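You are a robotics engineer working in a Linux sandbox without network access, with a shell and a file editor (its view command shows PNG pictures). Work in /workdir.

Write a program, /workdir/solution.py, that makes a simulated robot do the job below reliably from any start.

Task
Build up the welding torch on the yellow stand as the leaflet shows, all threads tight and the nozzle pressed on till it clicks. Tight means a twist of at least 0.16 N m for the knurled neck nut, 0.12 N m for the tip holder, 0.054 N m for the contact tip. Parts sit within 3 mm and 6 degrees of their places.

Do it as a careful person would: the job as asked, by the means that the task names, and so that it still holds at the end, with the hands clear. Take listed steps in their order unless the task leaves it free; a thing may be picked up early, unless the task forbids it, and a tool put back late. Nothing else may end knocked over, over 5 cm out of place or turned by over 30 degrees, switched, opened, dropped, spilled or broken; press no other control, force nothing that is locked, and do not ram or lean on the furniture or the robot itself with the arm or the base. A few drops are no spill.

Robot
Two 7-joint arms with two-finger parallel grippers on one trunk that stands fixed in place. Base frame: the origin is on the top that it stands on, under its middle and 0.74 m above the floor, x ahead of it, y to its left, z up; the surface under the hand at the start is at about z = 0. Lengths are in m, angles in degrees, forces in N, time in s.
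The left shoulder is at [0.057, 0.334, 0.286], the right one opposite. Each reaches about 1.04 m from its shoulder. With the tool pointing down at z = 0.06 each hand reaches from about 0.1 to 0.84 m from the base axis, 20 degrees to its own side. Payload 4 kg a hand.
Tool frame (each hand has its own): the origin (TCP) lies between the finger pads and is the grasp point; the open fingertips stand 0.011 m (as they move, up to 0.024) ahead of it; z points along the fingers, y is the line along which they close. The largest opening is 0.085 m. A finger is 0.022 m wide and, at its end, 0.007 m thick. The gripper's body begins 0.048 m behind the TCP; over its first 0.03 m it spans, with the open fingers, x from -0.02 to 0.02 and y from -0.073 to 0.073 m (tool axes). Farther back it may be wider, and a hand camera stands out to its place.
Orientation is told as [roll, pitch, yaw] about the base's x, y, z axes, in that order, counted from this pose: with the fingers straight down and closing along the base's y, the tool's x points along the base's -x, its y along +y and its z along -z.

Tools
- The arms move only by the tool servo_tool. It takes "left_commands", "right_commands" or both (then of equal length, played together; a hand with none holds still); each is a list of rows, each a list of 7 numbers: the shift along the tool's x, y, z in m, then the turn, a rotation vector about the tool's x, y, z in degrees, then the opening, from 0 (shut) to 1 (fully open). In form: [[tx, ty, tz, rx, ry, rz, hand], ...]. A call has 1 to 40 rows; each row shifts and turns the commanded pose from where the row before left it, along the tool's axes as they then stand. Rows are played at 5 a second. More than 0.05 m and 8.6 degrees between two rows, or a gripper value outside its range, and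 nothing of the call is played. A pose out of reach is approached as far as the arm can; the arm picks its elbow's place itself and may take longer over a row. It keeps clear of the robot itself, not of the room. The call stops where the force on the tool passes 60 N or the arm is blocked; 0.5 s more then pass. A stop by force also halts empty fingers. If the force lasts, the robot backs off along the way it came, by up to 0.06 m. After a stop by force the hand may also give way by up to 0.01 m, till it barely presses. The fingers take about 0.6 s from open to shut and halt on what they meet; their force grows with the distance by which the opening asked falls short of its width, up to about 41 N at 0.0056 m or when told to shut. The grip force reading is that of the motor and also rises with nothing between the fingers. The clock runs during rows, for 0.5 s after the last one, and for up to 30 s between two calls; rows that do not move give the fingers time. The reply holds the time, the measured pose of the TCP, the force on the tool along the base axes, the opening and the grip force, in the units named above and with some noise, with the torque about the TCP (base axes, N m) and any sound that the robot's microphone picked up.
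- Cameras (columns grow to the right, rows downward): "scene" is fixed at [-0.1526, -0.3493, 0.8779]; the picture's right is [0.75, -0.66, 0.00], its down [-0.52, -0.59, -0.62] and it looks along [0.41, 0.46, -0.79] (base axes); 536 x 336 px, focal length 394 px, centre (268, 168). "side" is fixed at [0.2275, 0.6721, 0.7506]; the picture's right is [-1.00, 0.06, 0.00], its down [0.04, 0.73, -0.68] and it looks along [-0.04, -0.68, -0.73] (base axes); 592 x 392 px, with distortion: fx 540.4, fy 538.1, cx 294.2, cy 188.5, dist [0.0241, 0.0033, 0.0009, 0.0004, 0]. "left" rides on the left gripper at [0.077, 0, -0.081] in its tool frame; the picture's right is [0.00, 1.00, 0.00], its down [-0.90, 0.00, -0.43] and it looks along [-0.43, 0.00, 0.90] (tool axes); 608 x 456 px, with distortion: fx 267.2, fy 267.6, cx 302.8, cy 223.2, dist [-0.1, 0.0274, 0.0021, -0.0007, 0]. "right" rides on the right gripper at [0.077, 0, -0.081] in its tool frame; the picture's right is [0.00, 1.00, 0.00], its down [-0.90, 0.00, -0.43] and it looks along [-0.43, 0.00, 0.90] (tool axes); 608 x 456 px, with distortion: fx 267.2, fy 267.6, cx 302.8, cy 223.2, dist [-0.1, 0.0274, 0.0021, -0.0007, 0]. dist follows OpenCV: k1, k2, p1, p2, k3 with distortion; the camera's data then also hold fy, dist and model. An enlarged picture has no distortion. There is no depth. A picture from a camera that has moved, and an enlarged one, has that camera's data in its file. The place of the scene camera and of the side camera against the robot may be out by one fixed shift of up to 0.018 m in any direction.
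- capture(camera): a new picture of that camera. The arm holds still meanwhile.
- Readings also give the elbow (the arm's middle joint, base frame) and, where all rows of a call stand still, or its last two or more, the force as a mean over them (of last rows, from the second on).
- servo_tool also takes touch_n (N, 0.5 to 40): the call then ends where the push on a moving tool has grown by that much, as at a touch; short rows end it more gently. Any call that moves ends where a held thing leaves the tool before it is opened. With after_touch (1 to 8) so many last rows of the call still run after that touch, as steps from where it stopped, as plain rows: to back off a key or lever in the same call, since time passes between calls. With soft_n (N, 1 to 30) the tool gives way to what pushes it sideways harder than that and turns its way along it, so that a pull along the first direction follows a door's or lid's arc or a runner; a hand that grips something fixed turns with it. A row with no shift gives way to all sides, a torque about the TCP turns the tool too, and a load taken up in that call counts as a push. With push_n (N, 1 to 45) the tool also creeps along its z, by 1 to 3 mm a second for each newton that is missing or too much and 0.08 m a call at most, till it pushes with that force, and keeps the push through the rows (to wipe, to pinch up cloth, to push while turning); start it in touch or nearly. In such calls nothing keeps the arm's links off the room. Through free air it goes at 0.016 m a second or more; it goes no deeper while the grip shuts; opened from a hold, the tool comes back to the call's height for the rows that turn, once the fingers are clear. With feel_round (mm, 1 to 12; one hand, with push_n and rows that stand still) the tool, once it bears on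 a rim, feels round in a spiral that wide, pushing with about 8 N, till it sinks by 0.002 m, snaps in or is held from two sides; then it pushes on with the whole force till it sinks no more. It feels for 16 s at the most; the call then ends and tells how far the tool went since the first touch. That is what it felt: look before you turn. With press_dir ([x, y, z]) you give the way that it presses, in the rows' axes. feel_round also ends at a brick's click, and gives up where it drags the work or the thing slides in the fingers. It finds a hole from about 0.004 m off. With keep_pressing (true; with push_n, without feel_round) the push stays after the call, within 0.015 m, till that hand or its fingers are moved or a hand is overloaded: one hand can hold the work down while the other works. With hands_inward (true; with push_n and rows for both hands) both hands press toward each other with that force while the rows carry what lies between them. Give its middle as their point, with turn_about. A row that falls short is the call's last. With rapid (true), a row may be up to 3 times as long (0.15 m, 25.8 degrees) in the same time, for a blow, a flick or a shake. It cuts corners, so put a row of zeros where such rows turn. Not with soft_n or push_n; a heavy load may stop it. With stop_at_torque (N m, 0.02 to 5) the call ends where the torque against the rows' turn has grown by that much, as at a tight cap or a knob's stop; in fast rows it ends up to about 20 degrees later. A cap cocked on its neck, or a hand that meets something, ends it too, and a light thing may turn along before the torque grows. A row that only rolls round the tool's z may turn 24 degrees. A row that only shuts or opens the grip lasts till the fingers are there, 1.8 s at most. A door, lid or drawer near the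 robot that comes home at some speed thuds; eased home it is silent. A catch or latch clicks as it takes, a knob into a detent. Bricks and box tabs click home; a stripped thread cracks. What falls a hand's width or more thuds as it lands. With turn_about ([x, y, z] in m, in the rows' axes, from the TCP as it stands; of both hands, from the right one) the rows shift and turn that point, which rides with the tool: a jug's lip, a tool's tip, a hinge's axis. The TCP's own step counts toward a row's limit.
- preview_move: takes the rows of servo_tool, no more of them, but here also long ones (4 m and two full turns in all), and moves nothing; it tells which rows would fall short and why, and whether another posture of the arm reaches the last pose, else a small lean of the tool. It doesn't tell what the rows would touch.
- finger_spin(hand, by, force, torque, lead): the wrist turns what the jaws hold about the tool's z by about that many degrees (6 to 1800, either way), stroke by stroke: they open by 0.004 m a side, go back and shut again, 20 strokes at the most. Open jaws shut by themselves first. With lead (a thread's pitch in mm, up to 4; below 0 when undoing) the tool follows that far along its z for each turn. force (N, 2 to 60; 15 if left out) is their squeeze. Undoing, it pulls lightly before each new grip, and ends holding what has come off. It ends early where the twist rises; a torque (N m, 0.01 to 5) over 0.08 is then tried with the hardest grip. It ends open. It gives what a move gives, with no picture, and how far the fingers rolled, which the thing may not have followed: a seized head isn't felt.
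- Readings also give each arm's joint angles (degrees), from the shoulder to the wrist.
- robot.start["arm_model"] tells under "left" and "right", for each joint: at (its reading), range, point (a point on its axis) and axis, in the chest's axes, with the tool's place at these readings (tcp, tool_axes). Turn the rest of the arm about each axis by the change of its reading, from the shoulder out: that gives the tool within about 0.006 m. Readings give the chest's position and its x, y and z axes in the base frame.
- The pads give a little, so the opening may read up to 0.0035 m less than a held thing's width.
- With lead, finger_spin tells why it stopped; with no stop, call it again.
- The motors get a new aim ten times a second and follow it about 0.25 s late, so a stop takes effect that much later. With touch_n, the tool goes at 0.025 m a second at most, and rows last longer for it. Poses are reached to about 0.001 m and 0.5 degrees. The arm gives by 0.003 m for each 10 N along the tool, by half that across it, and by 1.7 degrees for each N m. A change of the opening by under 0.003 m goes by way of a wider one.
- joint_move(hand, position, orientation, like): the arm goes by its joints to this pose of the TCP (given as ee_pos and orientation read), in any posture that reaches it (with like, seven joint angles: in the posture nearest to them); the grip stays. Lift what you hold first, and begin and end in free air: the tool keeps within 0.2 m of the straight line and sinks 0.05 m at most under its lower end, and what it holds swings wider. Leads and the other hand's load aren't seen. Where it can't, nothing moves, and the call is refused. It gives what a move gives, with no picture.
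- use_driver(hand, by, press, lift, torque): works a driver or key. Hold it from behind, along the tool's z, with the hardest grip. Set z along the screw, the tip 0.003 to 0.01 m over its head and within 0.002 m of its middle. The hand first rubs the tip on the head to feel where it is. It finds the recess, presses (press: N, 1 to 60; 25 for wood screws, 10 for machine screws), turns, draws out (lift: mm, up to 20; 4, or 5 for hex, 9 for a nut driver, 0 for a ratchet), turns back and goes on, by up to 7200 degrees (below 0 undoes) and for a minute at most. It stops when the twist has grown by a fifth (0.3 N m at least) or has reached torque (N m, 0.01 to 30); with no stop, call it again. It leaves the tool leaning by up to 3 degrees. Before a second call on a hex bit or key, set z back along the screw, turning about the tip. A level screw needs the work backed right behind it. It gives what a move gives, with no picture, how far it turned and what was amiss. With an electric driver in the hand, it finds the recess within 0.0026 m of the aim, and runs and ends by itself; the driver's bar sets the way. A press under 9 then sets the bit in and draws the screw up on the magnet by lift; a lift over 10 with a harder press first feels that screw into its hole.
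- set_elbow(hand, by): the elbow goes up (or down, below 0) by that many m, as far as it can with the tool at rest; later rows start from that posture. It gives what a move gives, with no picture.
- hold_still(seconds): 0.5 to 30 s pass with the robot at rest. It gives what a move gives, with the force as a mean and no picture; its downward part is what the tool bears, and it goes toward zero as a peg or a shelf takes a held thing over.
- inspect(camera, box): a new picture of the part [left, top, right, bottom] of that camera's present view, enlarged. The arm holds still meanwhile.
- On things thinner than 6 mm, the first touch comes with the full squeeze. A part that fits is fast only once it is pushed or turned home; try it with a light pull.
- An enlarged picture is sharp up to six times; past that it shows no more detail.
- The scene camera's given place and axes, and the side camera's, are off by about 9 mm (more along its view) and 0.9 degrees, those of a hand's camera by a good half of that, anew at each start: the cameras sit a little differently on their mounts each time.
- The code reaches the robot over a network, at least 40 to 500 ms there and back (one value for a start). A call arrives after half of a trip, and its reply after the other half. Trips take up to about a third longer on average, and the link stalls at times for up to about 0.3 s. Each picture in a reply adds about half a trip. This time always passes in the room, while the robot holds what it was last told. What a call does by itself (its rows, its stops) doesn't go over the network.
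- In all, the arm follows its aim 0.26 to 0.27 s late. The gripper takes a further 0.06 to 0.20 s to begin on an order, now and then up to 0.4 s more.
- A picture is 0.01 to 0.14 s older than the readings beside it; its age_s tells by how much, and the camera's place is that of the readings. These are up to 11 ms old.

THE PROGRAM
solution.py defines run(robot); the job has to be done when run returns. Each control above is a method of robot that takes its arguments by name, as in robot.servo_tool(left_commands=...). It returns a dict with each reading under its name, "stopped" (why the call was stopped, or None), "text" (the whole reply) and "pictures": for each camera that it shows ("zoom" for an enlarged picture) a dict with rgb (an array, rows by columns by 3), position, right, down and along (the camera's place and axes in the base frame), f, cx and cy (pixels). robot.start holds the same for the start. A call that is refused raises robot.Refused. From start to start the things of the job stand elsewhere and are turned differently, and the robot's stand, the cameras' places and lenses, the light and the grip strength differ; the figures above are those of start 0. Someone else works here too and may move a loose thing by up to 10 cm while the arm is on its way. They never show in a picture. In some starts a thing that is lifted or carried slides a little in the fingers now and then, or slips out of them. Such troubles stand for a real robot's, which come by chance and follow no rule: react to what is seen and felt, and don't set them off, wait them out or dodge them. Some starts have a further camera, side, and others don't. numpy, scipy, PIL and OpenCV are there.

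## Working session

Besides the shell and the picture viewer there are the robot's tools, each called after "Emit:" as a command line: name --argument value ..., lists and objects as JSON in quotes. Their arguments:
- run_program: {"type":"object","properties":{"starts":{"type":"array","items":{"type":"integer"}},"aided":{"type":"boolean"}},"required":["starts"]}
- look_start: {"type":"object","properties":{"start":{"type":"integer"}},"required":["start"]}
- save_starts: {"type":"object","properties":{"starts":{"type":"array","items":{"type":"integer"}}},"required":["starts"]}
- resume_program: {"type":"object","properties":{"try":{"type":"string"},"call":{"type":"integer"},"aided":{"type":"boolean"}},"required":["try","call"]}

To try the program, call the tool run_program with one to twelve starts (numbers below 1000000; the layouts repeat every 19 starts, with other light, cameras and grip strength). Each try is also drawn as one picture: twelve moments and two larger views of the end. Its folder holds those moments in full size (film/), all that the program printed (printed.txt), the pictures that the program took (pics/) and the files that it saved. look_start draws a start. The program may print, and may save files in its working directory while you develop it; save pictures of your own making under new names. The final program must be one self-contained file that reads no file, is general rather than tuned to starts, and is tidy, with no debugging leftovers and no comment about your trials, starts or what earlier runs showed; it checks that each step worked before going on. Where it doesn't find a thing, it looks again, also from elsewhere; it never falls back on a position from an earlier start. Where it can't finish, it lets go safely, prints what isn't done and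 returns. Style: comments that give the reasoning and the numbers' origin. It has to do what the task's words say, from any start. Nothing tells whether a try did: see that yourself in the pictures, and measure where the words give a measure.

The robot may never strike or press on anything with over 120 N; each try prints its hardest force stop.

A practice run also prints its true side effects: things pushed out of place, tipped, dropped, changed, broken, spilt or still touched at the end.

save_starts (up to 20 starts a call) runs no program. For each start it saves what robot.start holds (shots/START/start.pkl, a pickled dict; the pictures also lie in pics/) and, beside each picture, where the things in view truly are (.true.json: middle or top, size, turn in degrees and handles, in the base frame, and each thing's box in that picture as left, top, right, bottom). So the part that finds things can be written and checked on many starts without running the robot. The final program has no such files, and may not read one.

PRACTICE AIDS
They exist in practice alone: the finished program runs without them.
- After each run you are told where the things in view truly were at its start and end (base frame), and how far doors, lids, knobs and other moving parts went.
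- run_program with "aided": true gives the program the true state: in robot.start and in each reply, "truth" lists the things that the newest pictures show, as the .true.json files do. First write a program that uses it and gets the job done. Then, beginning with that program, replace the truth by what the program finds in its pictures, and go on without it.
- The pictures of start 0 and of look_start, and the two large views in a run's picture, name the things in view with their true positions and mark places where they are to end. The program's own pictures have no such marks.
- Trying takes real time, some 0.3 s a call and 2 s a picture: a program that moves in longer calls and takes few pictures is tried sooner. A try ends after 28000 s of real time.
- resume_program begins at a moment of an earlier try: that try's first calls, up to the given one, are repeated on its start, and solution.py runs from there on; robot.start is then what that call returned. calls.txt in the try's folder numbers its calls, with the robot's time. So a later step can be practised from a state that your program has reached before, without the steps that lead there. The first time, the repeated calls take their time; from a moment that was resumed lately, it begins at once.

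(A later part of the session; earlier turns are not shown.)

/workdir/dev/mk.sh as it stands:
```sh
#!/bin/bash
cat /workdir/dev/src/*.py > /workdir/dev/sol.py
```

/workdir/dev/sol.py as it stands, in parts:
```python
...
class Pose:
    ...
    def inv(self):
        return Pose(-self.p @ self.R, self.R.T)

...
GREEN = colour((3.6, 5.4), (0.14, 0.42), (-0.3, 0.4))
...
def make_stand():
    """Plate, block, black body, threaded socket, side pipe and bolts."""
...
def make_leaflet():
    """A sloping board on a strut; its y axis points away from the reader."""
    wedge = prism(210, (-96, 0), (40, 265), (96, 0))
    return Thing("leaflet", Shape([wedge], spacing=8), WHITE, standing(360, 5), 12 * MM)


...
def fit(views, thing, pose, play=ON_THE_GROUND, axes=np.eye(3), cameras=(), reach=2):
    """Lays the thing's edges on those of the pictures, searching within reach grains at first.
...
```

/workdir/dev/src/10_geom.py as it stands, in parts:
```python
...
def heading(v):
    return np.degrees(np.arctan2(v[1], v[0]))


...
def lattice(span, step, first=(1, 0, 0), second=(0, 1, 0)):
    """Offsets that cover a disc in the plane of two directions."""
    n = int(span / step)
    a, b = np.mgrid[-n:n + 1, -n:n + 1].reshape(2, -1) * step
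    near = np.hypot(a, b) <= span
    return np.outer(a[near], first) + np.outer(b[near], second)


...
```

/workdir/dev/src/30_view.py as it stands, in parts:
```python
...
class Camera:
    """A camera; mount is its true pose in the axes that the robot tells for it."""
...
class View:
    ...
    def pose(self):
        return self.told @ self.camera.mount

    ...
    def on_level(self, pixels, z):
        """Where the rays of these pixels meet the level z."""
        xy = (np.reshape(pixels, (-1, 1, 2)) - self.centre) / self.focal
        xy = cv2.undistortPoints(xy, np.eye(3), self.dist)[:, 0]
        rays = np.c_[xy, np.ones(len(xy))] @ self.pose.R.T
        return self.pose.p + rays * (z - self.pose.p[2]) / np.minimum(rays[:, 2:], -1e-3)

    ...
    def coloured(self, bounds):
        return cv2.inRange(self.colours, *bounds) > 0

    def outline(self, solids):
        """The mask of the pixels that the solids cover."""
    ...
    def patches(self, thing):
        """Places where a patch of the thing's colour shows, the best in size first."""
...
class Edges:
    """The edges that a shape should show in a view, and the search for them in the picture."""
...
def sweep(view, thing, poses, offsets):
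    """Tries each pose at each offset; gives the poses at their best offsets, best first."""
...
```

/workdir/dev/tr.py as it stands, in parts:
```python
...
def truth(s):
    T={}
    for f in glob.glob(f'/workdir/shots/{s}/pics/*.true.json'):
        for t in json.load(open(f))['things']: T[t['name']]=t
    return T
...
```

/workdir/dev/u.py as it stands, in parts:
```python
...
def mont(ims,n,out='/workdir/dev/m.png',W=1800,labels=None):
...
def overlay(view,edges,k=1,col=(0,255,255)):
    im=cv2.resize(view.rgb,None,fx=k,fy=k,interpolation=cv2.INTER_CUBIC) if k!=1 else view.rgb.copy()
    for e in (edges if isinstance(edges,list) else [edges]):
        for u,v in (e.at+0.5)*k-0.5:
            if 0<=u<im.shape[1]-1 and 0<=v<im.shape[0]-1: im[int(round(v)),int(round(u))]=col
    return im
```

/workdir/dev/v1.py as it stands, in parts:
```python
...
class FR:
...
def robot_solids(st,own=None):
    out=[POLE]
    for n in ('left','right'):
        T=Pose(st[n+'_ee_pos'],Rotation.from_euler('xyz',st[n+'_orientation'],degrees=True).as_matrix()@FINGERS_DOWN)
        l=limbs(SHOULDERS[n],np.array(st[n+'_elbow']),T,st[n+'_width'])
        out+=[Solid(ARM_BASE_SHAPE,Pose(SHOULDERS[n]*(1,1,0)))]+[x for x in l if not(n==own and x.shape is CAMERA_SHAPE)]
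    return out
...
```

```bash
cd /workdir/dev; cat lib0.py; cat tr.py u.py v1.py zs.py
```

```text
import numpy as np, time, pickle, cv2
from scipy.spatial.transform import Rotation as Rot
R0=np.diag([-1.,1.,-1.])
def Rrpy(rpy): return Rot.from_euler('xyz',rpy,degrees=True).as_matrix()@R0
def down(yaw): return Rrpy([0,0,yaw])
def proj(pic,P):
    P=np.atleast_2d(P)-pic['position']
    x=P@pic['right']; y=P@pic['down']; z=P@pic['along']
    x=x/z;y=y/z
    if 'dist' in pic:
        k1,k2,p1,p2,k3=pic['dist']; r2=x*x+y*y; k=1+k1*r2+k2*r2*r2+k3*r2**3
        x,y=x*k+2*p1*x*y+p2*(r2+2*x*x), y*k+p1*(r2+2*y*y)+2*p2*x*y
    return np.c_[pic['f']*x+pic['cx'],pic.get('fy',pic['f'])*y+pic['cy']]
class Arm:
    def __init__(s,robot,name):
        s.robot=robot;s.name=name;s.read(robot.start if name+'_ee_pos' in robot.start else robot.hold_still(seconds=0.5));s.grip=1.0 if s.gf<1 else 0.0
        if s.gf<1: s.grip=min(1,s.w/0.085)
        s.pic=None
    def read(s,r):
        n=s.name
        if n+'_ee_pos' in r:
            s.p=np.array(r[n+'_ee_pos']);s.rpy=r[n+'_orientation'];s.R=Rrpy(s.rpy);s.w=r[n+'_width'];s.F=np.array(r[n+'_wrist_force']);s.q=r[n+'_joint angles'];s.gf=r[n+'_gripper_force'];s.T=r[n+'_torque']
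        s.last=r
        return r
    def servo(s,rows,**k):
        return s.read(s.robot.servo_tool(**{s.name+'_commands':[[float(v) for v in r] for r in rows]},**k))
    def rows(s,p,R=None,step=0.04,ang=8,p0=None,Ra=None):
        p0=s.p if p0 is None else p0; Ra=s.R if Ra is None else Ra
        R=Ra if R is None else R
        d=np.array(p)-p0; rv=Rot.from_matrix(Ra.T@R).as_rotvec()
        n=max(1,int(np.ceil(max(np.linalg.norm(d)/step,np.degrees(np.linalg.norm(rv))/ang))))
        out=[]
        for i in range(n):
            Ri=Ra@Rot.from_rotvec(rv*i/n).as_matrix()
            out.append([*(Ri.T@d/n),*np.degrees(rv/n),s.grip])
        return out
    def go(s,p,R=None,step=0.04,ang=8,**k):
        rows=s.rows(p,R,step,ang)
        for i in range(0,len(rows),40):
            r=s.servo(rows[i:i+40],**k)
            if r['stopped']: break
        print(s.name,'go',np.round(p,4),'err mm',np.round((s.p-p)*1e3,1),s.rpy,'q',s.q,'F',s.F,'w',s.w,'t',r['time'],r['stopped'],s.extra(r))
        return r
    def extra(s,r):
        return [l for l in r['text'].split('\n') if not l.startswith(('left_','right_','chest','time'))]
    def show(s,tag,r):
        s.read(r); print(tag,s.p,s.rpy,'q7',s.q[6],'F',s.F,'T',s.T,'w',s.w,'gf',s.gf,'t',r.get('time'),r['stopped'],s.extra(r))
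    def fingers(s,w):
        s.grip=min(1,w/0.085); r=s.servo([[0]*6+[s.grip]]); s.show('fingers',r); return r
    def cap(s):
        r=s.robot.capture(camera=s.name); s.pic=r['pictures'][s.name]; return r
    def zoom(s,P,k=6):
        s.cap()
        u,v=proj(s.pic,P)[0]; w,h=608/k/2,456/k/2
        u=np.clip(u,w,608-w);v=np.clip(v,h,456-h)
        r=s.robot.inspect(camera=s.name,box=[int(u-w),int(v-h),int(u+w),int(v+h)])
        return r
def zoomfix(robot,pic,cam,P,k=6):
    H,W=pic['rgb'].shape[:2]
    u,v=proj(pic,P)[0]; w,h=W/k/2,H/k/2
    u=np.clip(u,w,W-w);v=np.clip(v,h,H-h)
    return robot.inspect(camera=cam,box=[int(u-w),int(v-h),int(u+w),int(v+h)])
UPPER,FORE,HAND=0.4208,0.3143,0.3096
def rz(a): c,s=np.cos(a),np.sin(a); return np.array([[c,-s,0],[s,c,0],[0,0,1.]])
def ry(a): c,s=np.cos(a),np.sin(a); return np.array([[c,0,s],[0,1.,0],[-s,0,c]])
def ik(name,p,R,sw=0):
    s=1 if name=='right' else -1
    S=np.array([0.06,-s*0.33,0.2858]); W=p-HAND*R[:,2]-S; d=np.linalg.norm(W)
    if not 0.245<d<0.734: return None
    q4=np.arccos((d*d-UPPER**2-FORE**2)/(2*UPPER*FORE))
    az=np.arctan2(W[1],W[0]); q2=np.arctan2(np.hypot(W[0],W[1]),W[2])-np.arctan2(FORE*np.sin(q4),UPPER+FORE*np.cos(q4))
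    U=Rot.from_rotvec(W/d*np.radians(sw)).as_matrix()@rz(az)@ry(q2)
    if sw: a,b,c=Rot.from_matrix(U).as_euler('ZYZ')
    else: a,b,c=az,q2,0
    e=Rot.from_matrix((U@ry(q4)).T@R@np.diag([-1.,-1,1])).as_euler('ZYZ')
    return np.degrees([s*a,b,-s*c,q4,-s*e[0],e[1],-s*e[2]])
def jmove(A,p,R,sw=0):
    p=np.array(p,float);q=ik(A.name,p,R,sw)
    rpy=Rot.from_matrix(R@R0).as_euler('xyz',degrees=True)
    try:
        r=A.robot.joint_move(hand=A.name,position=p.tolist(),orientation=rpy.tolist(),like=q.tolist())
    except A.robot.Refused as e:
        print('refused',e); return None
    A.read(r); print(A.name,'jm',p.round(4),'err',((A.p-p)*1e3).round(1),np.degrees(Rot.from_matrix(A.R@R.T).as_rotvec()).round(1),'like',q.round(0),'q',A.q,'t',r['time'],r['stopped'],[x for x in A.extra(r) if 'allow' not in x])
    return r
def tilt(yaw,t): return down(yaw)@ry(np.radians(t))
CAMP=np.array([0.077,0,-0.081]); CAMA=np.array([-0.431,0,0.902])
def viewpose(P,R,d): return np.array(P)-R@(CAMP+d*CAMA)
LOG=[]
def shot(A,P,k,tag):
    r=A.zoom(P,k); z=r['pictures']['zoom']
    LOG.append(dict(tag=tag,hand=A.name,p=A.p,R=A.R,zoom=z,wide=A.pic))
def save():
    pickle.dump(LOG,open('log.pkl','wb'))
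def ext(w): return 0.0105+np.sqrt(0.0571**2-(w/2-0.0049)**2)-0.043
class Arm2(Arm):
    def __init__(s,robot,name):
        super().__init__(robot,name); s.sync()
    def sync(s): s.ap=s.p.copy(); s.aR=s.R.copy()
    def extra(s,r): return [l for l in Arm.extra(s,r) if 'joints allow' not in l]
    def jm(s,p,R,sw=0):
        r=jmove(s,p,R,sw); s.ap=np.array(p,float); s.aR=R
        assert r and not r['stopped']
    def go(s,p,R=None,step=0.04,ang=8,tag='go',**k):
        R=s.aR if R is None else R; p=np.array(p,float)
        rows=s.rows(p,R,step,ang,s.ap,s.aR)
        for i in range(0,len(rows),40):
            r=s.servo(rows[i:i+40],**k)
            if r['stopped']: break
        s.ap=p;s.aR=R
        s.show(f'{tag} err {np.round((s.p-p)*1e3,1)}',r)
        if r['stopped'] or np.linalg.norm(s.p-p)>0.004: s.sync()
        return r
    def dz(s,d,**k): return s.go(s.ap+[0,0,d],**k)
    def still(s,n=5,tag='still',**k):
        r=s.servo([[0]*6+[s.grip]]*n,**k); s.show(tag,r)
        if k: s.sync()
        return r
S=np.array([0.43903,-0.1095,0.0]); Z=np.array([0,0,1.])
def side(robot,P,k=6,cam='side'):
    if cam not in CAMS: CAMS[cam]=robot.capture(camera=cam)['pictures'][cam]
    r=zoomfix(robot,CAMS[cam],cam,P,k)
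    print('TRUTH',[(t['name'],t['centre'],t['yaw'],t['tilt'],t['foot_top_z']) for t in r.get('truth',[]) if np.linalg.norm(np.array(t['centre'])[:2]-P[:2])<0.03])
CAMS={}
def arc(B,deg,c,dz=0,step=8,**k):
    n=int(np.ceil(abs(deg)/step)); ax=B.aR.T@Z
    rows=[[*(ax*dz/n),*(ax*deg/n),B.grip]]*n
    r=B.servo(rows,turn_about=(B.aR.T@(c-B.ap)).tolist(),**k); B.show(f'arc {deg}',r)
    Q=rz(np.radians(deg)); B.ap=c+Q@(B.ap-c)+Z*dz; B.aR=Q@B.aR
    if r['stopped']: B.sync()
    return r
def _show(s,tag,r):
    s.read(r); print(tag,s.p,s.rpy,'F',s.F,'T',s.T,'w',s.w,'gf',s.gf,'t',r.get('time'),[x[:200] for x in s.extra(r)])
Arm.show=_show
S=np.array([0.4397,-0.1098,0.0])
def tz(B,n=6):
    r=B.servo([[0]*6+[B.grip]]*n); t=np.array(B.T)+np.cross(B.p-S,B.F); return round(t[2],3)
def tru(robot,name,cam='side'):
    r=robot.capture(camera=cam)
    print('   TRUTH',[(t['name'],t['centre'],t['yaw'],t['tilt'],t['foot_top_z']) for t in r.get('truth',[]) if any(n in t['name'] for n in name.split(','))])
def swivel(A):
    s=1 if A.name=='right' else -1
    Sh=np.array([0.06,-s*0.33,0.2858]); W=A.p-HAND*A.R[:,2]-Sh; W/=np.linalg.norm(W); E=np.array(A.last[A.name+'_elbow'])-Sh
    u=Z-W*W[2];u/=np.linalg.norm(u); return round(np.degrees(np.arctan2(E@np.cross(W,u),E@u)))
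def _show(s,tag,r):
    s.read(r); print(tag,s.p,s.rpy,'F',s.F,'T',s.T,'w',s.w,'gf',s.gf,'sw',swivel(s),'q7',s.q[6],'t',r.get('time'),[x[:150] for x in s.extra(r)])
Arm.show=_show
def pick(A,P,yaw,w,tipz,name,k=6):
    P=np.array(P); h=tipz+ext(w)
    A.go([P[0],P[1],0.3],down(yaw)); A.fingers(w+0.02); A.go(P+Z*(h+0.05)); shot(A,P+Z*0.01,k,name); A.go(P+Z*h,step=0.01); A.fingers(0); off=A.p-P; shot(A,P+Z*0.01,k/2,name+' held'); A.dz(0.3-A.p[2]); return off
def roll(A,deg,dz=0,step=24):
    n=int(np.ceil(abs(deg)/step)); return [[0,0,dz/n,0,0,deg/n,A.grip]]*n
import json,glob,pickle,sys
def truth(s):
    T={}
    for f in glob.glob(f'/workdir/shots/{s}/pics/*.true.json'):
        for t in json.load(open(f))['things']: T[t['name']]=t
    return T
if __name__=='__main__':
  for s in range(20):
    T=truth(s); st=pickle.load(open(f'/workdir/shots/{s}/start.pkl','rb'))
    print('---',s,st['left_ee_pos'],st['right_ee_pos'],st['chest position'],list(st['pictures']),st['arm_model']['left']['point'][0],st['arm_model']['right']['point'][0])
    for n,t in sorted(T.items()): print('  ',n,{k:v for k,v in t.items() if k not in('name','box')})
import pickle,numpy as np,cv2,json,glob
from PIL import Image
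np.set_printoptions(precision=4,suppress=True,linewidth=170)
def mont(ims,n,out='/workdir/dev/m.png',W=1800,labels=None):
    w=max(i.shape[1] for i in ims);h=max(i.shape[0] for i in ims)
    M=np.zeros((h*((len(ims)+n-1)//n),w*n,3),np.uint8)
    for k,i in enumerate(ims):
        i=np.ascontiguousarray(i).copy()
        if i.ndim==2: i=np.dstack([i]*3)
        if labels: cv2.putText(i,str(labels[k]),(3,int(14*max(1,w*n/W))),0,0.5*max(1,w*n/W),(255,255,0),1,cv2.LINE_AA)
        M[k//n*h:k//n*h+i.shape[0],k%n*w:k%n*w+i.shape[1]]=i
    if M.shape[1]>W: M=cv2.resize(M,None,fx=W/M.shape[1],fy=W/M.shape[1],interpolation=cv2.INTER_AREA)
    Image.fromarray(M).save(out)
def loadpic(f):
    d=json.load(open(f[:-4]+'.json')); d={k:(np.array(v) if isinstance(v,list) else v) for k,v in d.items()}
    d['rgb']=np.array(Image.open(f).convert('RGB')); return d
def overlay(view,edges,k=1,col=(0,255,255)):
    im=cv2.resize(view.rgb,None,fx=k,fy=k,interpolation=cv2.INTER_CUBIC) if k!=1 else view.rgb.copy()
    for e in (edges if isinstance(edges,list) else [edges]):
        for u,v in (e.at+0.5)*k-0.5:
            if 0<=u<im.shape[1]-1 and 0<=v<im.shape[0]-1: im[int(round(v)),int(round(u))]=col
    return im
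from u import *
from sol import *
from tr import truth
class FR:
    def __init__(s,st): s.start=st
def robot_solids(st,own=None):
    out=[POLE]
    for n in ('left','right'):
        T=Pose(st[n+'_ee_pos'],Rotation.from_euler('xyz',st[n+'_orientation'],degrees=True).as_matrix()@FINGERS_DOWN)
        l=limbs(SHOULDERS[n],np.array(st[n+'_elbow']),T,st[n+'_width'])
        out+=[Solid(ARM_BASE_SHAPE,Pose(SHOULDERS[n]*(1,1,0)))]+[x for x in l if not(n==own and x.shape is CAMERA_SHAPE)]
    return out
def draw(v,solids,im=None,col=(0,255,255)):
    im=v.rgb.copy() if im is None else im
    for s in solids:
        c,_=cv2.findContours(np.uint8(v.outline([s])),cv2.RETR_LIST,cv2.CHAIN_APPROX_NONE); cv2.drawContours(im,c,-1,col,1)
    return im
if __name__=='__main__':
    q=np.array([20,30,70,25,60,-40.]); print(inverse(SHOULDERS['left'],forward(SHOULDERS['left'],q)[1]))
    ims=[]
    for s,c in ((1,'scene'),(7,'scene'),(9,'scene'),(2,'scene')):
        st=pickle.load(open(f'/workdir/shots/{s}/start.pkl','rb')); v=Camera(FR(st),c).first
        ims.append(cv2.resize(draw(v,robot_solids(st),np.uint8(255*(v.rgb/255.)**0.6)),None,fx=1.7,fy=1.7))
    mont(ims,2)
import sys; sys.path.insert(0,'/workdir/dev')
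from u import *
fs=sorted(glob.glob(f'/workdir/runs/{sys.argv[1]}*/pics/*{sys.argv[2] if len(sys.argv)>2 else "zoom"}*.png'))
if len(sys.argv)>3: fs=fs[int(sys.argv[3]):int(sys.argv[4])]
mont([np.array(Image.open(f).convert('RGB')) for f in fs],int(sys.argv[5]) if len(sys.argv)>5 else 4,labels=[f.split('/')[-1] for f in fs],W=1600)
```

```bash
cd /workdir/dev; cat t13.py t12.py | head -150; ls ../runs; python3 -c "
from tr import *
import json
t=truth(9)
print(type(t))
print(json.dumps(t,indent=None)[:3000])
"
```

```text
def run(robot):
    A=Arm2(robot,'right'); A.grip=0
    A.go([0.4391,-0.1095,0.238]); tru(robot,'noz')
    A.dz(-0.03,step=0.004,touch_n=3); tru(robot,'noz')
    for i in range(14):
        r=A.servo([[0,0,0.002,0,0,0,0]]+[[0]*7]*3); print(A.p,r['right_mean force'],A.extra(r),[k for k in r if not k.startswith(('left','right'))])
        if i%3==2: tru(robot,'noz')
        if A.F[2]>30: break
    tru(robot,'noz')
    A.sync();A.fingers(0.05);A.dz(0.07); shot(A,S+Z*0.2,4,'noz done'); side(robot,S+Z*0.2)
    save()
def run(robot):
    A=Arm2(robot,'right')
    A.show('elbow',robot.set_elbow(hand='right',by=0.3)); A.sync()
    A.go(S+Z*0.31,down(90))
    for st in (12,15):
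        A.show(f'back {st}',A.servo(roll(A,-240,0,st)));A.show('fw',A.servo(roll(A,240,0,st)))
    A.go(S+Z*0.31,down(200))
    P=np.array([0.2870,-0.0740,0]);w=0.0268;h=0.02+ext(w)
    A.go(P+Z*0.31); A.fingers(0.045); A.go(P+Z*(h+0.07)); shot(A,P+Z*0.04,4,'noz'); A.go(P+Z*h,step=0.01,touch_n=4); A.fingers(0); off=A.p-P; A.dz(0.26); shot(A,A.p,2.5,'noz held')
    A.go(S+off+Z*0.26);A.go(S+off+Z*0.245); shot(A,S+Z*0.25,2.5,'noz over'); tru(robot,'noz')
    A.go(S+off+Z*0.17,step=0.004,touch_n=3); shot(A,S+Z*0.2,2.5,'noz on'); tru(robot,'noz')
    for i in range(9):
        r=A.servo([[0,0,0.002,0,0,0,0]]+[[0]*7]*3); print(A.p,r['right_mean force'],A.extra(r),[k for k in r if 'sound' in k or 'hear' in k])
        if i%2: tru(robot,'noz')
        if A.F[2]>30: break
    A.sync();A.fingers(0.05);A.dz(0.07); shot(A,S+Z*0.2,4,'noz done'); side(robot,S+Z*0.2)
    save()
002_start10
003_start2
004_start2
005_start2
006_start2
007_start2
008_start2
009_start2
010_start2
011_start2
012_start2
013_start2
014_start2
015_start2
016_start2
<class 'dict'>
{"torch neck": {"name": "torch neck", "centre": [0.835, -0.113, 0.065], "size": [0.022, 0.022, 0.11], "yaw": -1.0, "tilt": 0, "foot_top_z": [0.01, 0.12], "box": [213, 320, 233, 361]}, "insulator": {"name": "insulator", "centre": [0.342, -0.008, 0.007], "size": [0.027, 0.027, 0.014], "yaw": 158.0, "tilt": 0, "foot_top_z": [0.0, 0.014], "box": [249, 64, 267, 83]}, "gas diffuser": {"name": "gas diffuser", "centre": [0.386, -0.313, 0.007], "size": [0.019, 0.019, 0.014], "yaw": 79.0, "tilt": 0, "foot_top_z": [0.0, 0.014], "box": [70, 105, 87, 118]}, "knurled neck nut": {"name": "knurled neck nut", "centre": [0.297, -0.099, 0.01], "size": [0.038, 0.038, 0.019], "yaw": -63.0, "tilt": 0, "foot_top_z": [0.0, 0.019], "box": [181, 27, 210, 58]},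 "tip holder": {"name": "tip holder", "centre": [0.605, -0.192, 0.014], "size": [0.016, 0.018, 0.028], "yaw": 106.0, "tilt": 0, "foot_top_z": [0.0, 0.028], "box": [165, 223, 179, 236]}, "contact tip": {"name": "contact tip", "centre": [0.852, -0.067, 0.005], "size": [0.01, 0.01, 0.032], "yaw": 32.0, "tilt": 90, "foot_top_z": [-0.001, 0.011], "box": [243, 318, 256, 326]}, "gas nozzle": {"name": "gas nozzle", "centre": [0.208, -0.03, 0.034], "size": [0.027, 0.027, 0.067], "yaw": 176.0, "tilt": 0, "foot_top_z": [0.0, 0.067]}, "leaflet": {"name": "leaflet", "centre": [0.451, 0.198, 0.133], "size": [0.42, 0.193, 0.265], "yaw": -7.0, "tilt": 0, "foot_top_z": [0.0, 0.265], "box": [311, -14, 617, 341]}}
```

View /workdir/start0/pics/000_scene.png

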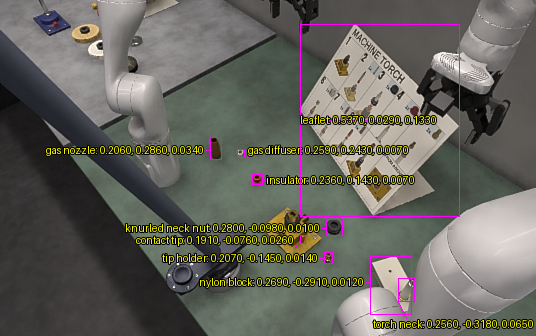

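```bash
cd /workdir/dev; python3 -c "
from tr import *
short={'torch neck':'neck','knurled neck nut':'nut','insulator':'ins','tip holder':'hold','gas diffuser':'dif','contact tip':'tip','gas nozzle':'noz','nylon block':'blk','leaflet':'leaf'}
for s in range(19):
    T=truth(s); st=pickle.load(open(f'/workdir/shots/{s}/start.pkl','rb'))
    print(s,'S' if 'side' in st['pictures'] else '-',' '.join(f\"{short.get(n,n)}({t['centre'][0]:.2f},{t['centre'][1]:.2f}\"+(f\",t{t['tilt']}\" if t['tilt']>3 else '')+(f\",y{t['yaw']:.0f}\" if n in('leaflet','nylon block') else '')+')' for n,t in sorted(T.items())))
st=pickle.load(open('/workdir/shots/0/start.pkl','rb')); print(list(st)); print(st['arm_model']['left'].keys()); print(json.load(open('/workdir/shots/0/pics/000_scene.true.json')).keys())
"
```

```text
0 S tip(0.19,-0.08) dif(0.26,0.24) noz(0.21,0.29) ins(0.24,0.14) nut(0.28,-0.10) leaf(0.54,0.03,y-108) blk(0.27,-0.29,y-115) hold(0.21,-0.14) neck(0.26,-0.32)
1 S tip(0.18,-0.51) dif(0.10,-0.15) noz(0.25,-0.01) ins(0.35,0.32) nut(0.28,0.19) leaf(0.52,0.02,y-71) hold(0.42,-0.36) neck(0.27,-0.30)
2 S tip(0.45,-0.14) dif(0.22,-0.04) noz(0.29,-0.07) ins(0.28,-0.14) nut(0.20,-0.27) leaf(0.51,0.25,y-11) blk(0.66,-0.11,y7) hold(0.61,0.05) neck(0.69,-0.10)
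3 S tip(0.26,-0.54) dif(0.05,0.18) noz(0.36,-0.04) ins(0.29,0.16) nut(0.07,-0.17) leaf(0.54,-0.24,y-106) blk(0.29,-0.43,y-68) hold(0.28,0.02) neck(0.30,-0.46)
4 S tip(0.32,-0.13) dif(0.14,-0.21) noz(0.22,-0.06) ins(0.17,0.31) nut(0.08,-0.14) leaf(0.46,-0.21,y-87) blk(0.24,-0.43,y-75) hold(0.27,-0.32) neck(0.25,-0.46)
5 S tip(0.74,-0.19) dif(0.34,-0.24) noz(0.43,-0.01) ins(0.10,-0.19) nut(0.26,-0.15) leaf(0.50,0.22,y-1) hold(0.67,-0.19) neck(0.70,-0.02)
6 S tip(0.34,-0.28) dif(0.20,-0.27) noz(0.10,0.24) ins(0.32,0.28) nut(0.37,-0.22) leaf(0.59,-0.11,y-69) blk(0.23,-0.45,y-97) hold(0.31,-0.23) neck(0.23,-0.47)
7 S tip(0.25,-0.23) dif(0.33,0.09) noz(0.26,0.12) ins(0.12,0.11) nut(0.17,0.04) leaf(0.55,-0.06,y-109) blk(0.32,-0.38,y-111) hold(0.14,-0.02) neck(0.31,-0.41)
8 S tip(0.61,-0.00) dif(0.39,-0.07) noz(0.29,-0.06) ins(0.22,-0.12) nut(0.69,-0.15) leaf(0.58,0.18,y1) hold(0.56,0.00) neck(0.83,-0.21)
9 S tip(0.85,-0.07,t90) dif(0.39,-0.31) noz(0.21,-0.03) ins(0.34,-0.01) nut(0.30,-0.10) leaf(0.45,0.20,y-7) hold(0.60,-0.19) neck(0.83,-0.11)
10 S tip(0.51,-0.05,t90) dif(0.54,-0.07) noz(0.25,-0.09) ins(0.05,-0.09) nut(0.15,-0.21) leaf(0.42,0.24,y-17) blk(0.68,-0.17,y-9) hold(0.76,-0.25) neck(0.71,-0.17)
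11 S tip(0.63,-0.06) dif(0.39,0.03) noz(0.07,-0.07) ins(0.24,-0.04) nut(0.74,-0.12) leaf(0.46,0.19,y2) hold(0.36,-0.08) neck(0.84,-0.01)
12 S tip(0.17,-0.30) dif(0.10,0.14) noz(0.22,0.12) ins(0.34,0.03) nut(0.18,0.26) leaf(0.48,-0.25,y-79) blk(0.23,-0.46,y-115) hold(0.24,-0.33) neck(0.21,-0.49)
13 S tip(0.82,-0.08) dif(0.29,-0.00) noz(0.21,-0.25) ins(0.26,-0.12) nut(0.17,-0.17) leaf(0.53,0.19,y10) blk(0.69,-0.06,y11) hold(0.54,-0.27) neck(0.72,-0.06)
14 S tip(0.86,-0.20) dif(0.57,-0.01) noz(0.27,-0.17) ins(0.40,-0.14) nut(0.74,-0.09) leaf(0.53,0.24,y5) hold(0.44,-0.06) neck(0.89,-0.15)
15 S tip(0.11,-0.17) dif(0.15,0.14) noz(0.24,0.34) ins(0.21,0.27) nut(0.23,0.12) leaf(0.52,-0.01,y-78) blk(0.30,-0.29,y-71) hold(0.21,0.06) neck(0.32,-0.32)
16 S tip(0.20,-0.34) dif(0.25,0.16) noz(0.28,-0.03) ins(0.09,0.10) nut(0.32,0.14) leaf(0.50,-0.13,y-100) blk(0.30,-0.50,y-106) hold(0.27,-0.30) neck(0.29,-0.53)
17 S tip(0.42,0.04) dif(0.67,0.31) noz(0.70,0.07) ins(0.55,0.20) nut(0.82,0.16) leaf(0.66,-0.14,y177) blk(0.36,0.26,y153) hold(0.40,0.10) neck(0.33,0.27)
18 S tip(0.92,-0.03) dif(0.10,-0.10) noz(0.34,-0.11) ins(0.31,-0.20) nut(0.67,-0.01) leaf(0.65,0.16,y9) hold(0.63,-0.09) neck(0.89,-0.19)
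['stopped', 'text', 'time', 'left_ee_pos', 'left_orientation', 'left_wrist_force', 'left_torque', 'left_width', 'left_gripper_force', 'left_joint angles', 'left_elbow', 'right_ee_pos', 'right_orientation', 'right_wrist_force', 'right_torque', 'right_width', 'right_gripper_force', 'right_joint angles', 'right_elbow', 'chest position', 'chest axes', 'pictures', 'arm_model']
dict_keys(['at', 'range', 'point', 'axis', 'slides', 'tcp', 'tool_axes'])
dict_keys(['time_s', 'things'])
```

```bash
cd /workdir/dev; python3 -c "
from u import *
ims=[]
for s in range(19):
    st=pickle.load(open(f'/workdir/shots/{s}/start.pkl','rb')); ims.append(st['pictures']['scene']['rgb'])
    print(s,np.round(st['pictures']['scene']['position'],2),np.round(st['pictures']['scene']['along'],2),st['pictures']['scene']['rgb'].shape, round(st['pictures']['scene']['f']), (np.round(st['pictures']['side']['position'],2),np.round(st['pictures']['side']['along'],2)) if 'side' in st['pictures'] else '')
mont(ims,4,labels=list(range(19)),W=2000)
"
```

```text
0 [-0.15 -0.35  0.88] [ 0.41  0.46 -0.79] (336, 536, 3) 394 (array([0.23, 0.67, 0.75]), array([-0.04, -0.68, -0.73]))
1 [ 0.15 -0.93  0.74] [ 0.09  0.75 -0.66] (336, 536, 3) 401 (array([0.62, 0.88, 0.93]), array([-0.23, -0.72, -0.66]))
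2 [ 0.78 -0.51  0.78] [-0.42  0.47 -0.77] (336, 536, 3) 462 (array([-0.08, -0.24,  0.78]), array([ 0.61,  0.17, -0.77]))
3 [-0.11  0.5   0.86] [ 0.29 -0.61 -0.74] (336, 536, 3) 306 (array([0.57, 0.27, 0.97]), array([-0.43, -0.31, -0.85]))
4 [-0.35  0.71  1.04] [ 0.38 -0.63 -0.68] (336, 536, 3) 447 (array([ 0.3 , -0.69,  0.86]), array([-0.19,  0.52, -0.83]))
5 [ 1.04 -0.51  0.64] [-0.69  0.39 -0.61] (336, 536, 3) 410 (array([ 1.6 , -0.8 ,  1.04]), array([-0.72,  0.4 , -0.57]))
6 [-0.02 -1.05  1.04] [ 0.19  0.7  -0.69] (336, 536, 3) 462 (array([0.63, 0.44, 0.77]), array([-0.35, -0.52, -0.78]))
7 [-0.4  -0.39  0.7 ] [ 0.75  0.38 -0.54] (336, 536, 3) 462 (array([ 0.49, -0.73,  0.66]), array([-0.24,  0.74, -0.63]))
8 [ 1.24 -0.56  1.08] [-0.56  0.35 -0.75] (336, 536, 3) 462 (array([0.04, 0.07, 0.84]), array([ 0.55, -0.27, -0.79]))
9 [ 1.16 -0.62  0.61] [-0.74  0.44 -0.51] (336, 536, 3) 440 (array([ 1.73, -0.97,  0.96]), array([-0.75,  0.44, -0.49]))
10 [ 1.04 -0.85  0.96] [-0.5   0.54 -0.68] (336, 536, 3) 462 (array([-0.24, -0.38,  0.74]), array([ 0.66,  0.27, -0.7 ]))
11 [ 1.03 -0.29  0.8 ] [-0.62  0.24 -0.75] (336, 536, 3) 350 (array([-0.07, -0.41,  0.8 ]), array([ 0.49,  0.4 , -0.78]))
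12 [-0.23  0.45  0.74] [ 0.42 -0.65 -0.63] (336, 536, 3) 371 (array([ 0.27, -0.72,  0.84]), array([-0.2 ,  0.59, -0.78]))
13 [ 1.19 -0.3   0.64] [-0.78  0.13 -0.62] (336, 536, 3) 379 (array([ 1.81, -0.39,  1.05]), array([-0.81,  0.13, -0.57]))
14 [ 1.33 -0.55  1.05] [-0.61  0.31 -0.73] (336, 536, 3) 462 (array([1.  , 0.2 , 0.86]), array([-0.42, -0.42, -0.81]))
15 [ 0.33 -0.6   0.77] [-0.07  0.68 -0.73] (336, 536, 3) 361 (array([-0.3 ,  0.69,  1.01]), array([ 0.44, -0.57, -0.69]))
16 [0.37 0.88 0.78] [-0.12 -0.84 -0.53] (336, 536, 3) 462 (array([-0.89, -1.02,  0.98]), array([ 0.68,  0.54, -0.5 ]))
17 [1.54 0.58 0.82] [-0.79 -0.3  -0.53] (336, 536, 3) 462 (array([-0.05,  0.98,  0.89]), array([ 0.53, -0.62, -0.58]))
18 [ 1.08 -0.33  0.91] [-0.53  0.22 -0.82] (336, 536, 3) 301 (array([ 1.92, -0.56,  1.  ]), array([-0.82,  0.27, -0.51]))
```

View /workdir/dev/m.png

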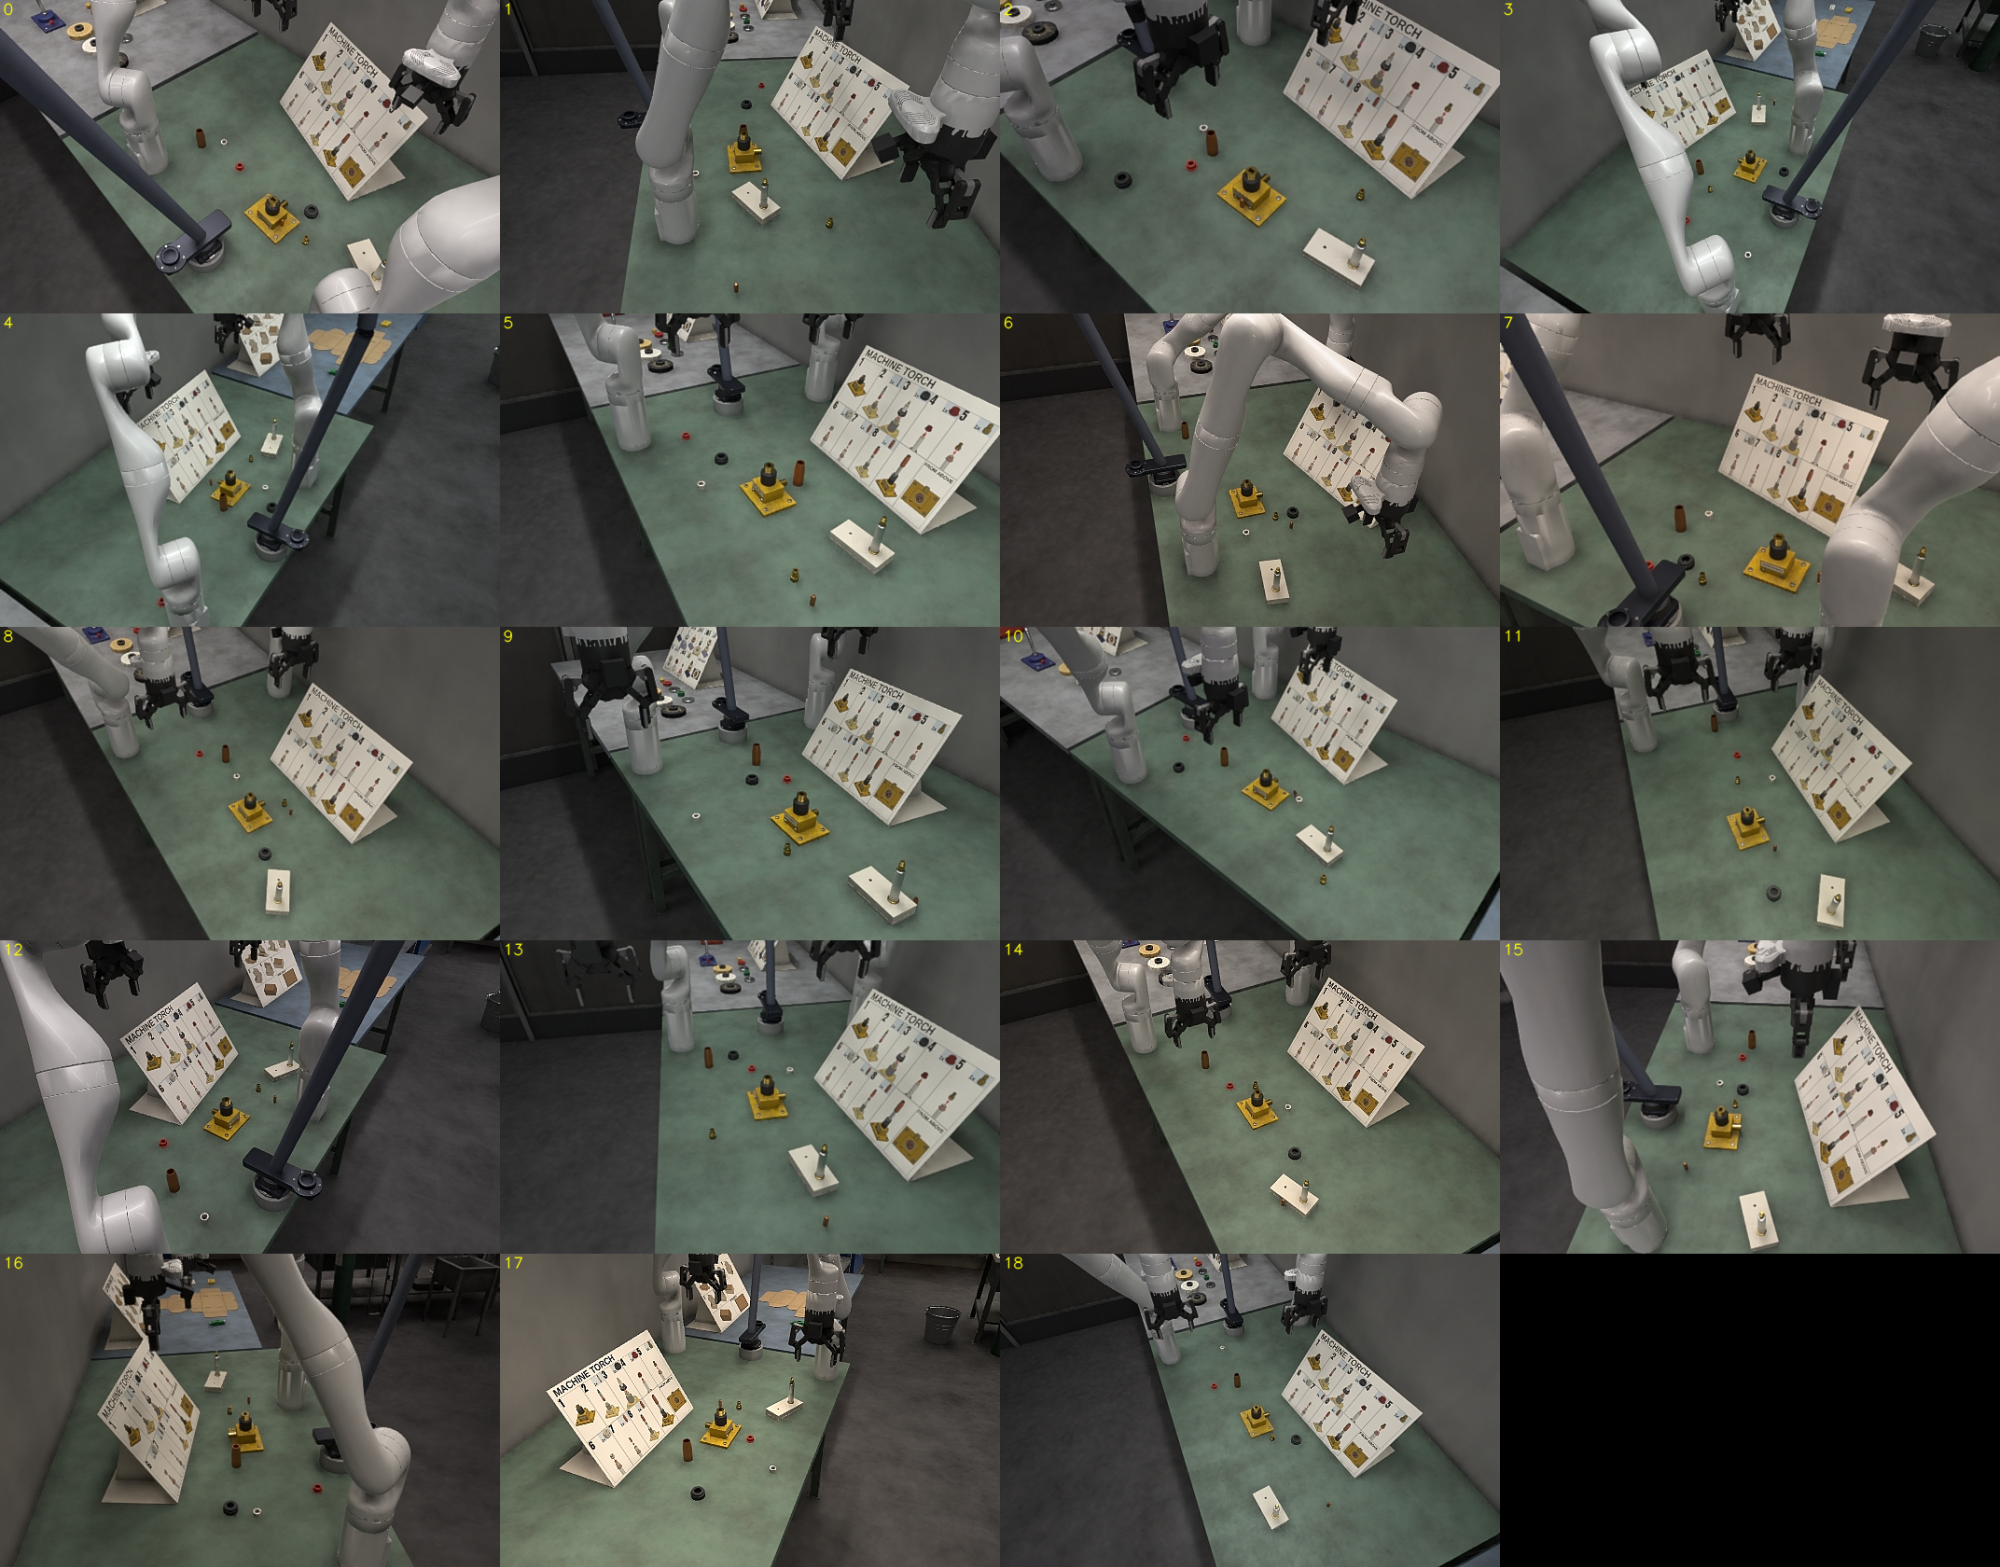

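```bash
cd /workdir/dev; ./mk.sh; cat > v2.py <<'EOF'
from v1 import *
import time
stand=make_stand(); leaf=make_leaflet(); ims=[]; out={}
for s in range(19):
    st=pickle.load(open(f'/workdir/shots/{s}/start.pkl','rb')); T=truth(s)
    v=Camera(FR(st),'scene').first; v.screens=robot_solids(st)
    t=time.time(); res=[]
    P=v.patches(stand)
    for p in P[:4]:
        c=sweep(v,stand,stand.rests,p*(1,1,0)+lattice(0.04,0.004))
        res.append(max((fit([v],stand,x) for x in c[:3]),key=lambda f:f.support))
    f=max(res,key=lambda f:f.support)
    g=np.uint8(v.coloured(GREEN)&~v.outline(v.screens)); g=cv2.morphologyEx(g,cv2.MORPH_OPEN,np.ones((5,5)))
    n,l,stats,_=cv2.connectedComponentsWithStats(g); g=np.isin(l,np.flatnonzero(stats[:,4]>500)[1:])
    pts=f.pose.inv()(v.on_level(np.argwhere(g)[:,::-1].astype(float),0))
    print(s,len(P),[round(r.support,2) for r in res],f.pose.p,round(heading(f.pose.R[:,0]),1),'ext',np.percentile(pts[:,:2],[0.1,99.9],axis=0).T.ravel().round(2),'robot',f.pose.inv().p.round(2),'leaf',f.pose.inv()(T['leaflet']['centre']).round(2),round(time.time()-t,1))
    out[s]=f.pose
    im=overlay(v,Edges(v,stand.shape,f.pose)); im[g]=im[g]*0.5+(0,60,0); ims.append(im)
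mont(ims,4,W=2000)
EOF
python3 v2.py
```

```text
0 4 [np.float64(0.8), np.float64(0.44), np.float64(0.44), np.float64(0.47)] [ 0.2091 -0.0289  0.    ] -89.5 ext [-0.65  0.21 -0.3   0.57] robot [-0.03 -0.21  0.  ] leaf [-0.05  0.33  0.13] 1.8
1 3 [np.float64(0.55), np.float64(0.44), np.float64(0.43)] [ 0.2279 -0.1106  0.    ] -89.8 ext [-0.64  0.51 -0.3   0.55] robot [-0.11 -0.23  0.  ] leaf [-0.13  0.3   0.13] 1.4
2 3 [np.float64(0.74), np.float64(0.38), np.float64(0.37)] [ 0.4295 -0.1151  0.    ] -0.1 ext [-0.65  0.49 -0.3   0.55] robot [-0.43  0.11  0.  ] leaf [0.08 0.36 0.13] 1.3
3 4 [np.float64(0.83), np.float64(0.4), np.float64(0.48), np.float64(0.5)] [ 0.1929 -0.157   0.    ] -89.3 ext [-0.64  0.67 -0.3   0.55] robot [-0.16 -0.19  0.  ] leaf [0.09 0.35 0.13] 1.9
4 1 [np.float64(0.74)] [ 0.234  -0.1263  0.    ] -89.7 ext [-0.64  0.64 -0.31  0.55] robot [-0.13 -0.23  0.  ] leaf [0.08 0.23 0.13] 0.5
5 4 [np.float64(0.45), np.float64(0.36), np.float64(0.45), np.float64(0.36)] [ 0.4485 -0.115   0.    ] -0.1 ext [-0.69  0.48 -0.31  0.55] robot [-0.45  0.11  0.  ] leaf [0.05 0.34 0.13] 1.9
6 2 [np.float64(0.55), np.float64(0.52)] [ 0.2118 -0.1624  0.    ] -89.2 ext [-0.62  0.55 -0.3   0.54] robot [-0.17 -0.21  0.  ] leaf [-0.05  0.38  0.13] 0.9
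7 4 [np.float64(0.69), np.float64(0.4), np.float64(0.43), np.float64(0.36)] [ 0.2318 -0.1309  0.    ] -89.2 ext [-0.65  0.44 -0.34  0.55] robot [-0.13 -0.23  0.  ] leaf [-0.07  0.32  0.13] 1.7
8 3 [np.float64(0.78), np.float64(0.41), np.float64(0.45)] [ 0.5529 -0.1259  0.    ] -1.1 ext [-0.64  0.64 -0.31  0.55] robot [-0.56  0.12  0.  ] leaf [0.02 0.3  0.13] 1.4
9 3 [np.float64(0.45), np.float64(0.4), np.float64(0.51)] [0.0486 0.4486 0.    ] 117.1 ext [-1.07 -0.03 -0.61  0.52] robot [-0.38  0.25  0.  ] leaf [-0.41 -0.24  0.13] 1.3
10 3 [np.float64(0.74), np.float64(0.43), np.float64(0.4)] [ 0.4075 -0.1036  0.    ] 1.2 ext [-0.66  0.66 -0.32  0.57] robot [-0.41  0.11  0.  ] leaf [0.02 0.34 0.13] 1.4
11 2 [np.float64(0.79), np.float64(0.43)] [ 0.5284 -0.1101  0.    ] -0.6 ext [-0.65  0.48 -0.3   0.55] robot [-0.53  0.1   0.  ] leaf [-0.07  0.3   0.13] 0.9
12 2 [np.float64(0.5), np.float64(0.52)] [ 0.6091 -0.2344  0.    ] -22.7 ext [-0.74  0.38 -0.78  0.55] robot [-0.65 -0.02  0.  ] leaf [-0.11 -0.06  0.13] 0.9
13 3 [np.float64(0.48), np.float64(0.4), np.float64(0.37)] [ 0.4401 -0.1156  0.    ] 0.9 ext [-0.67  0.48 -0.3   0.57] robot [-0.44  0.12  0.  ] leaf [0.1  0.31 0.13] 1.4
14 5 [np.float64(0.79), np.float64(0.43), np.float64(0.48), np.float64(0.49)] [ 0.515 -0.116  0.   ] 0.0 ext [-0.65  0.64 -0.31  0.55] robot [-0.52  0.12  0.  ] leaf [0.02 0.35 0.13] 1.9
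15 3 [np.float64(0.75), np.float64(0.42), np.float64(0.41)] [ 0.1941 -0.0278  0.    ] -89.1 ext [-0.67  0.35 -0.3   0.57] robot [-0.03 -0.19  0.  ] leaf [-0.01  0.33  0.13] 1.4
16 2 [np.float64(0.48), np.float64(0.42)] [ 0.2324 -0.1537  0.    ] -90.7 ext [-0.45  0.69 -0.23  0.57] robot [-0.15 -0.23  0.  ] leaf [-0.03  0.27  0.13] 0.9
17 4 [np.float64(0.44), np.float64(0.48), np.float64(0.44), np.float64(0.46)] [ 0.6473 -0.3207  0.    ] -124.1 ext [-0.74  0.49 -0.94  0.33] robot [ 0.1  -0.72  0.  ] leaf [-0.15 -0.09  0.13] 1.9
18 4 [np.float64(0.8), np.float64(0.47), np.float64(0.49), np.float64(0.5)] [ 0.5597 -0.0912  0.    ] 0.2 ext [-0.62  0.64 -0.3   0.56] robot [-0.56  0.09  0.  ] leaf [0.09 0.25 0.13] 1.9
```

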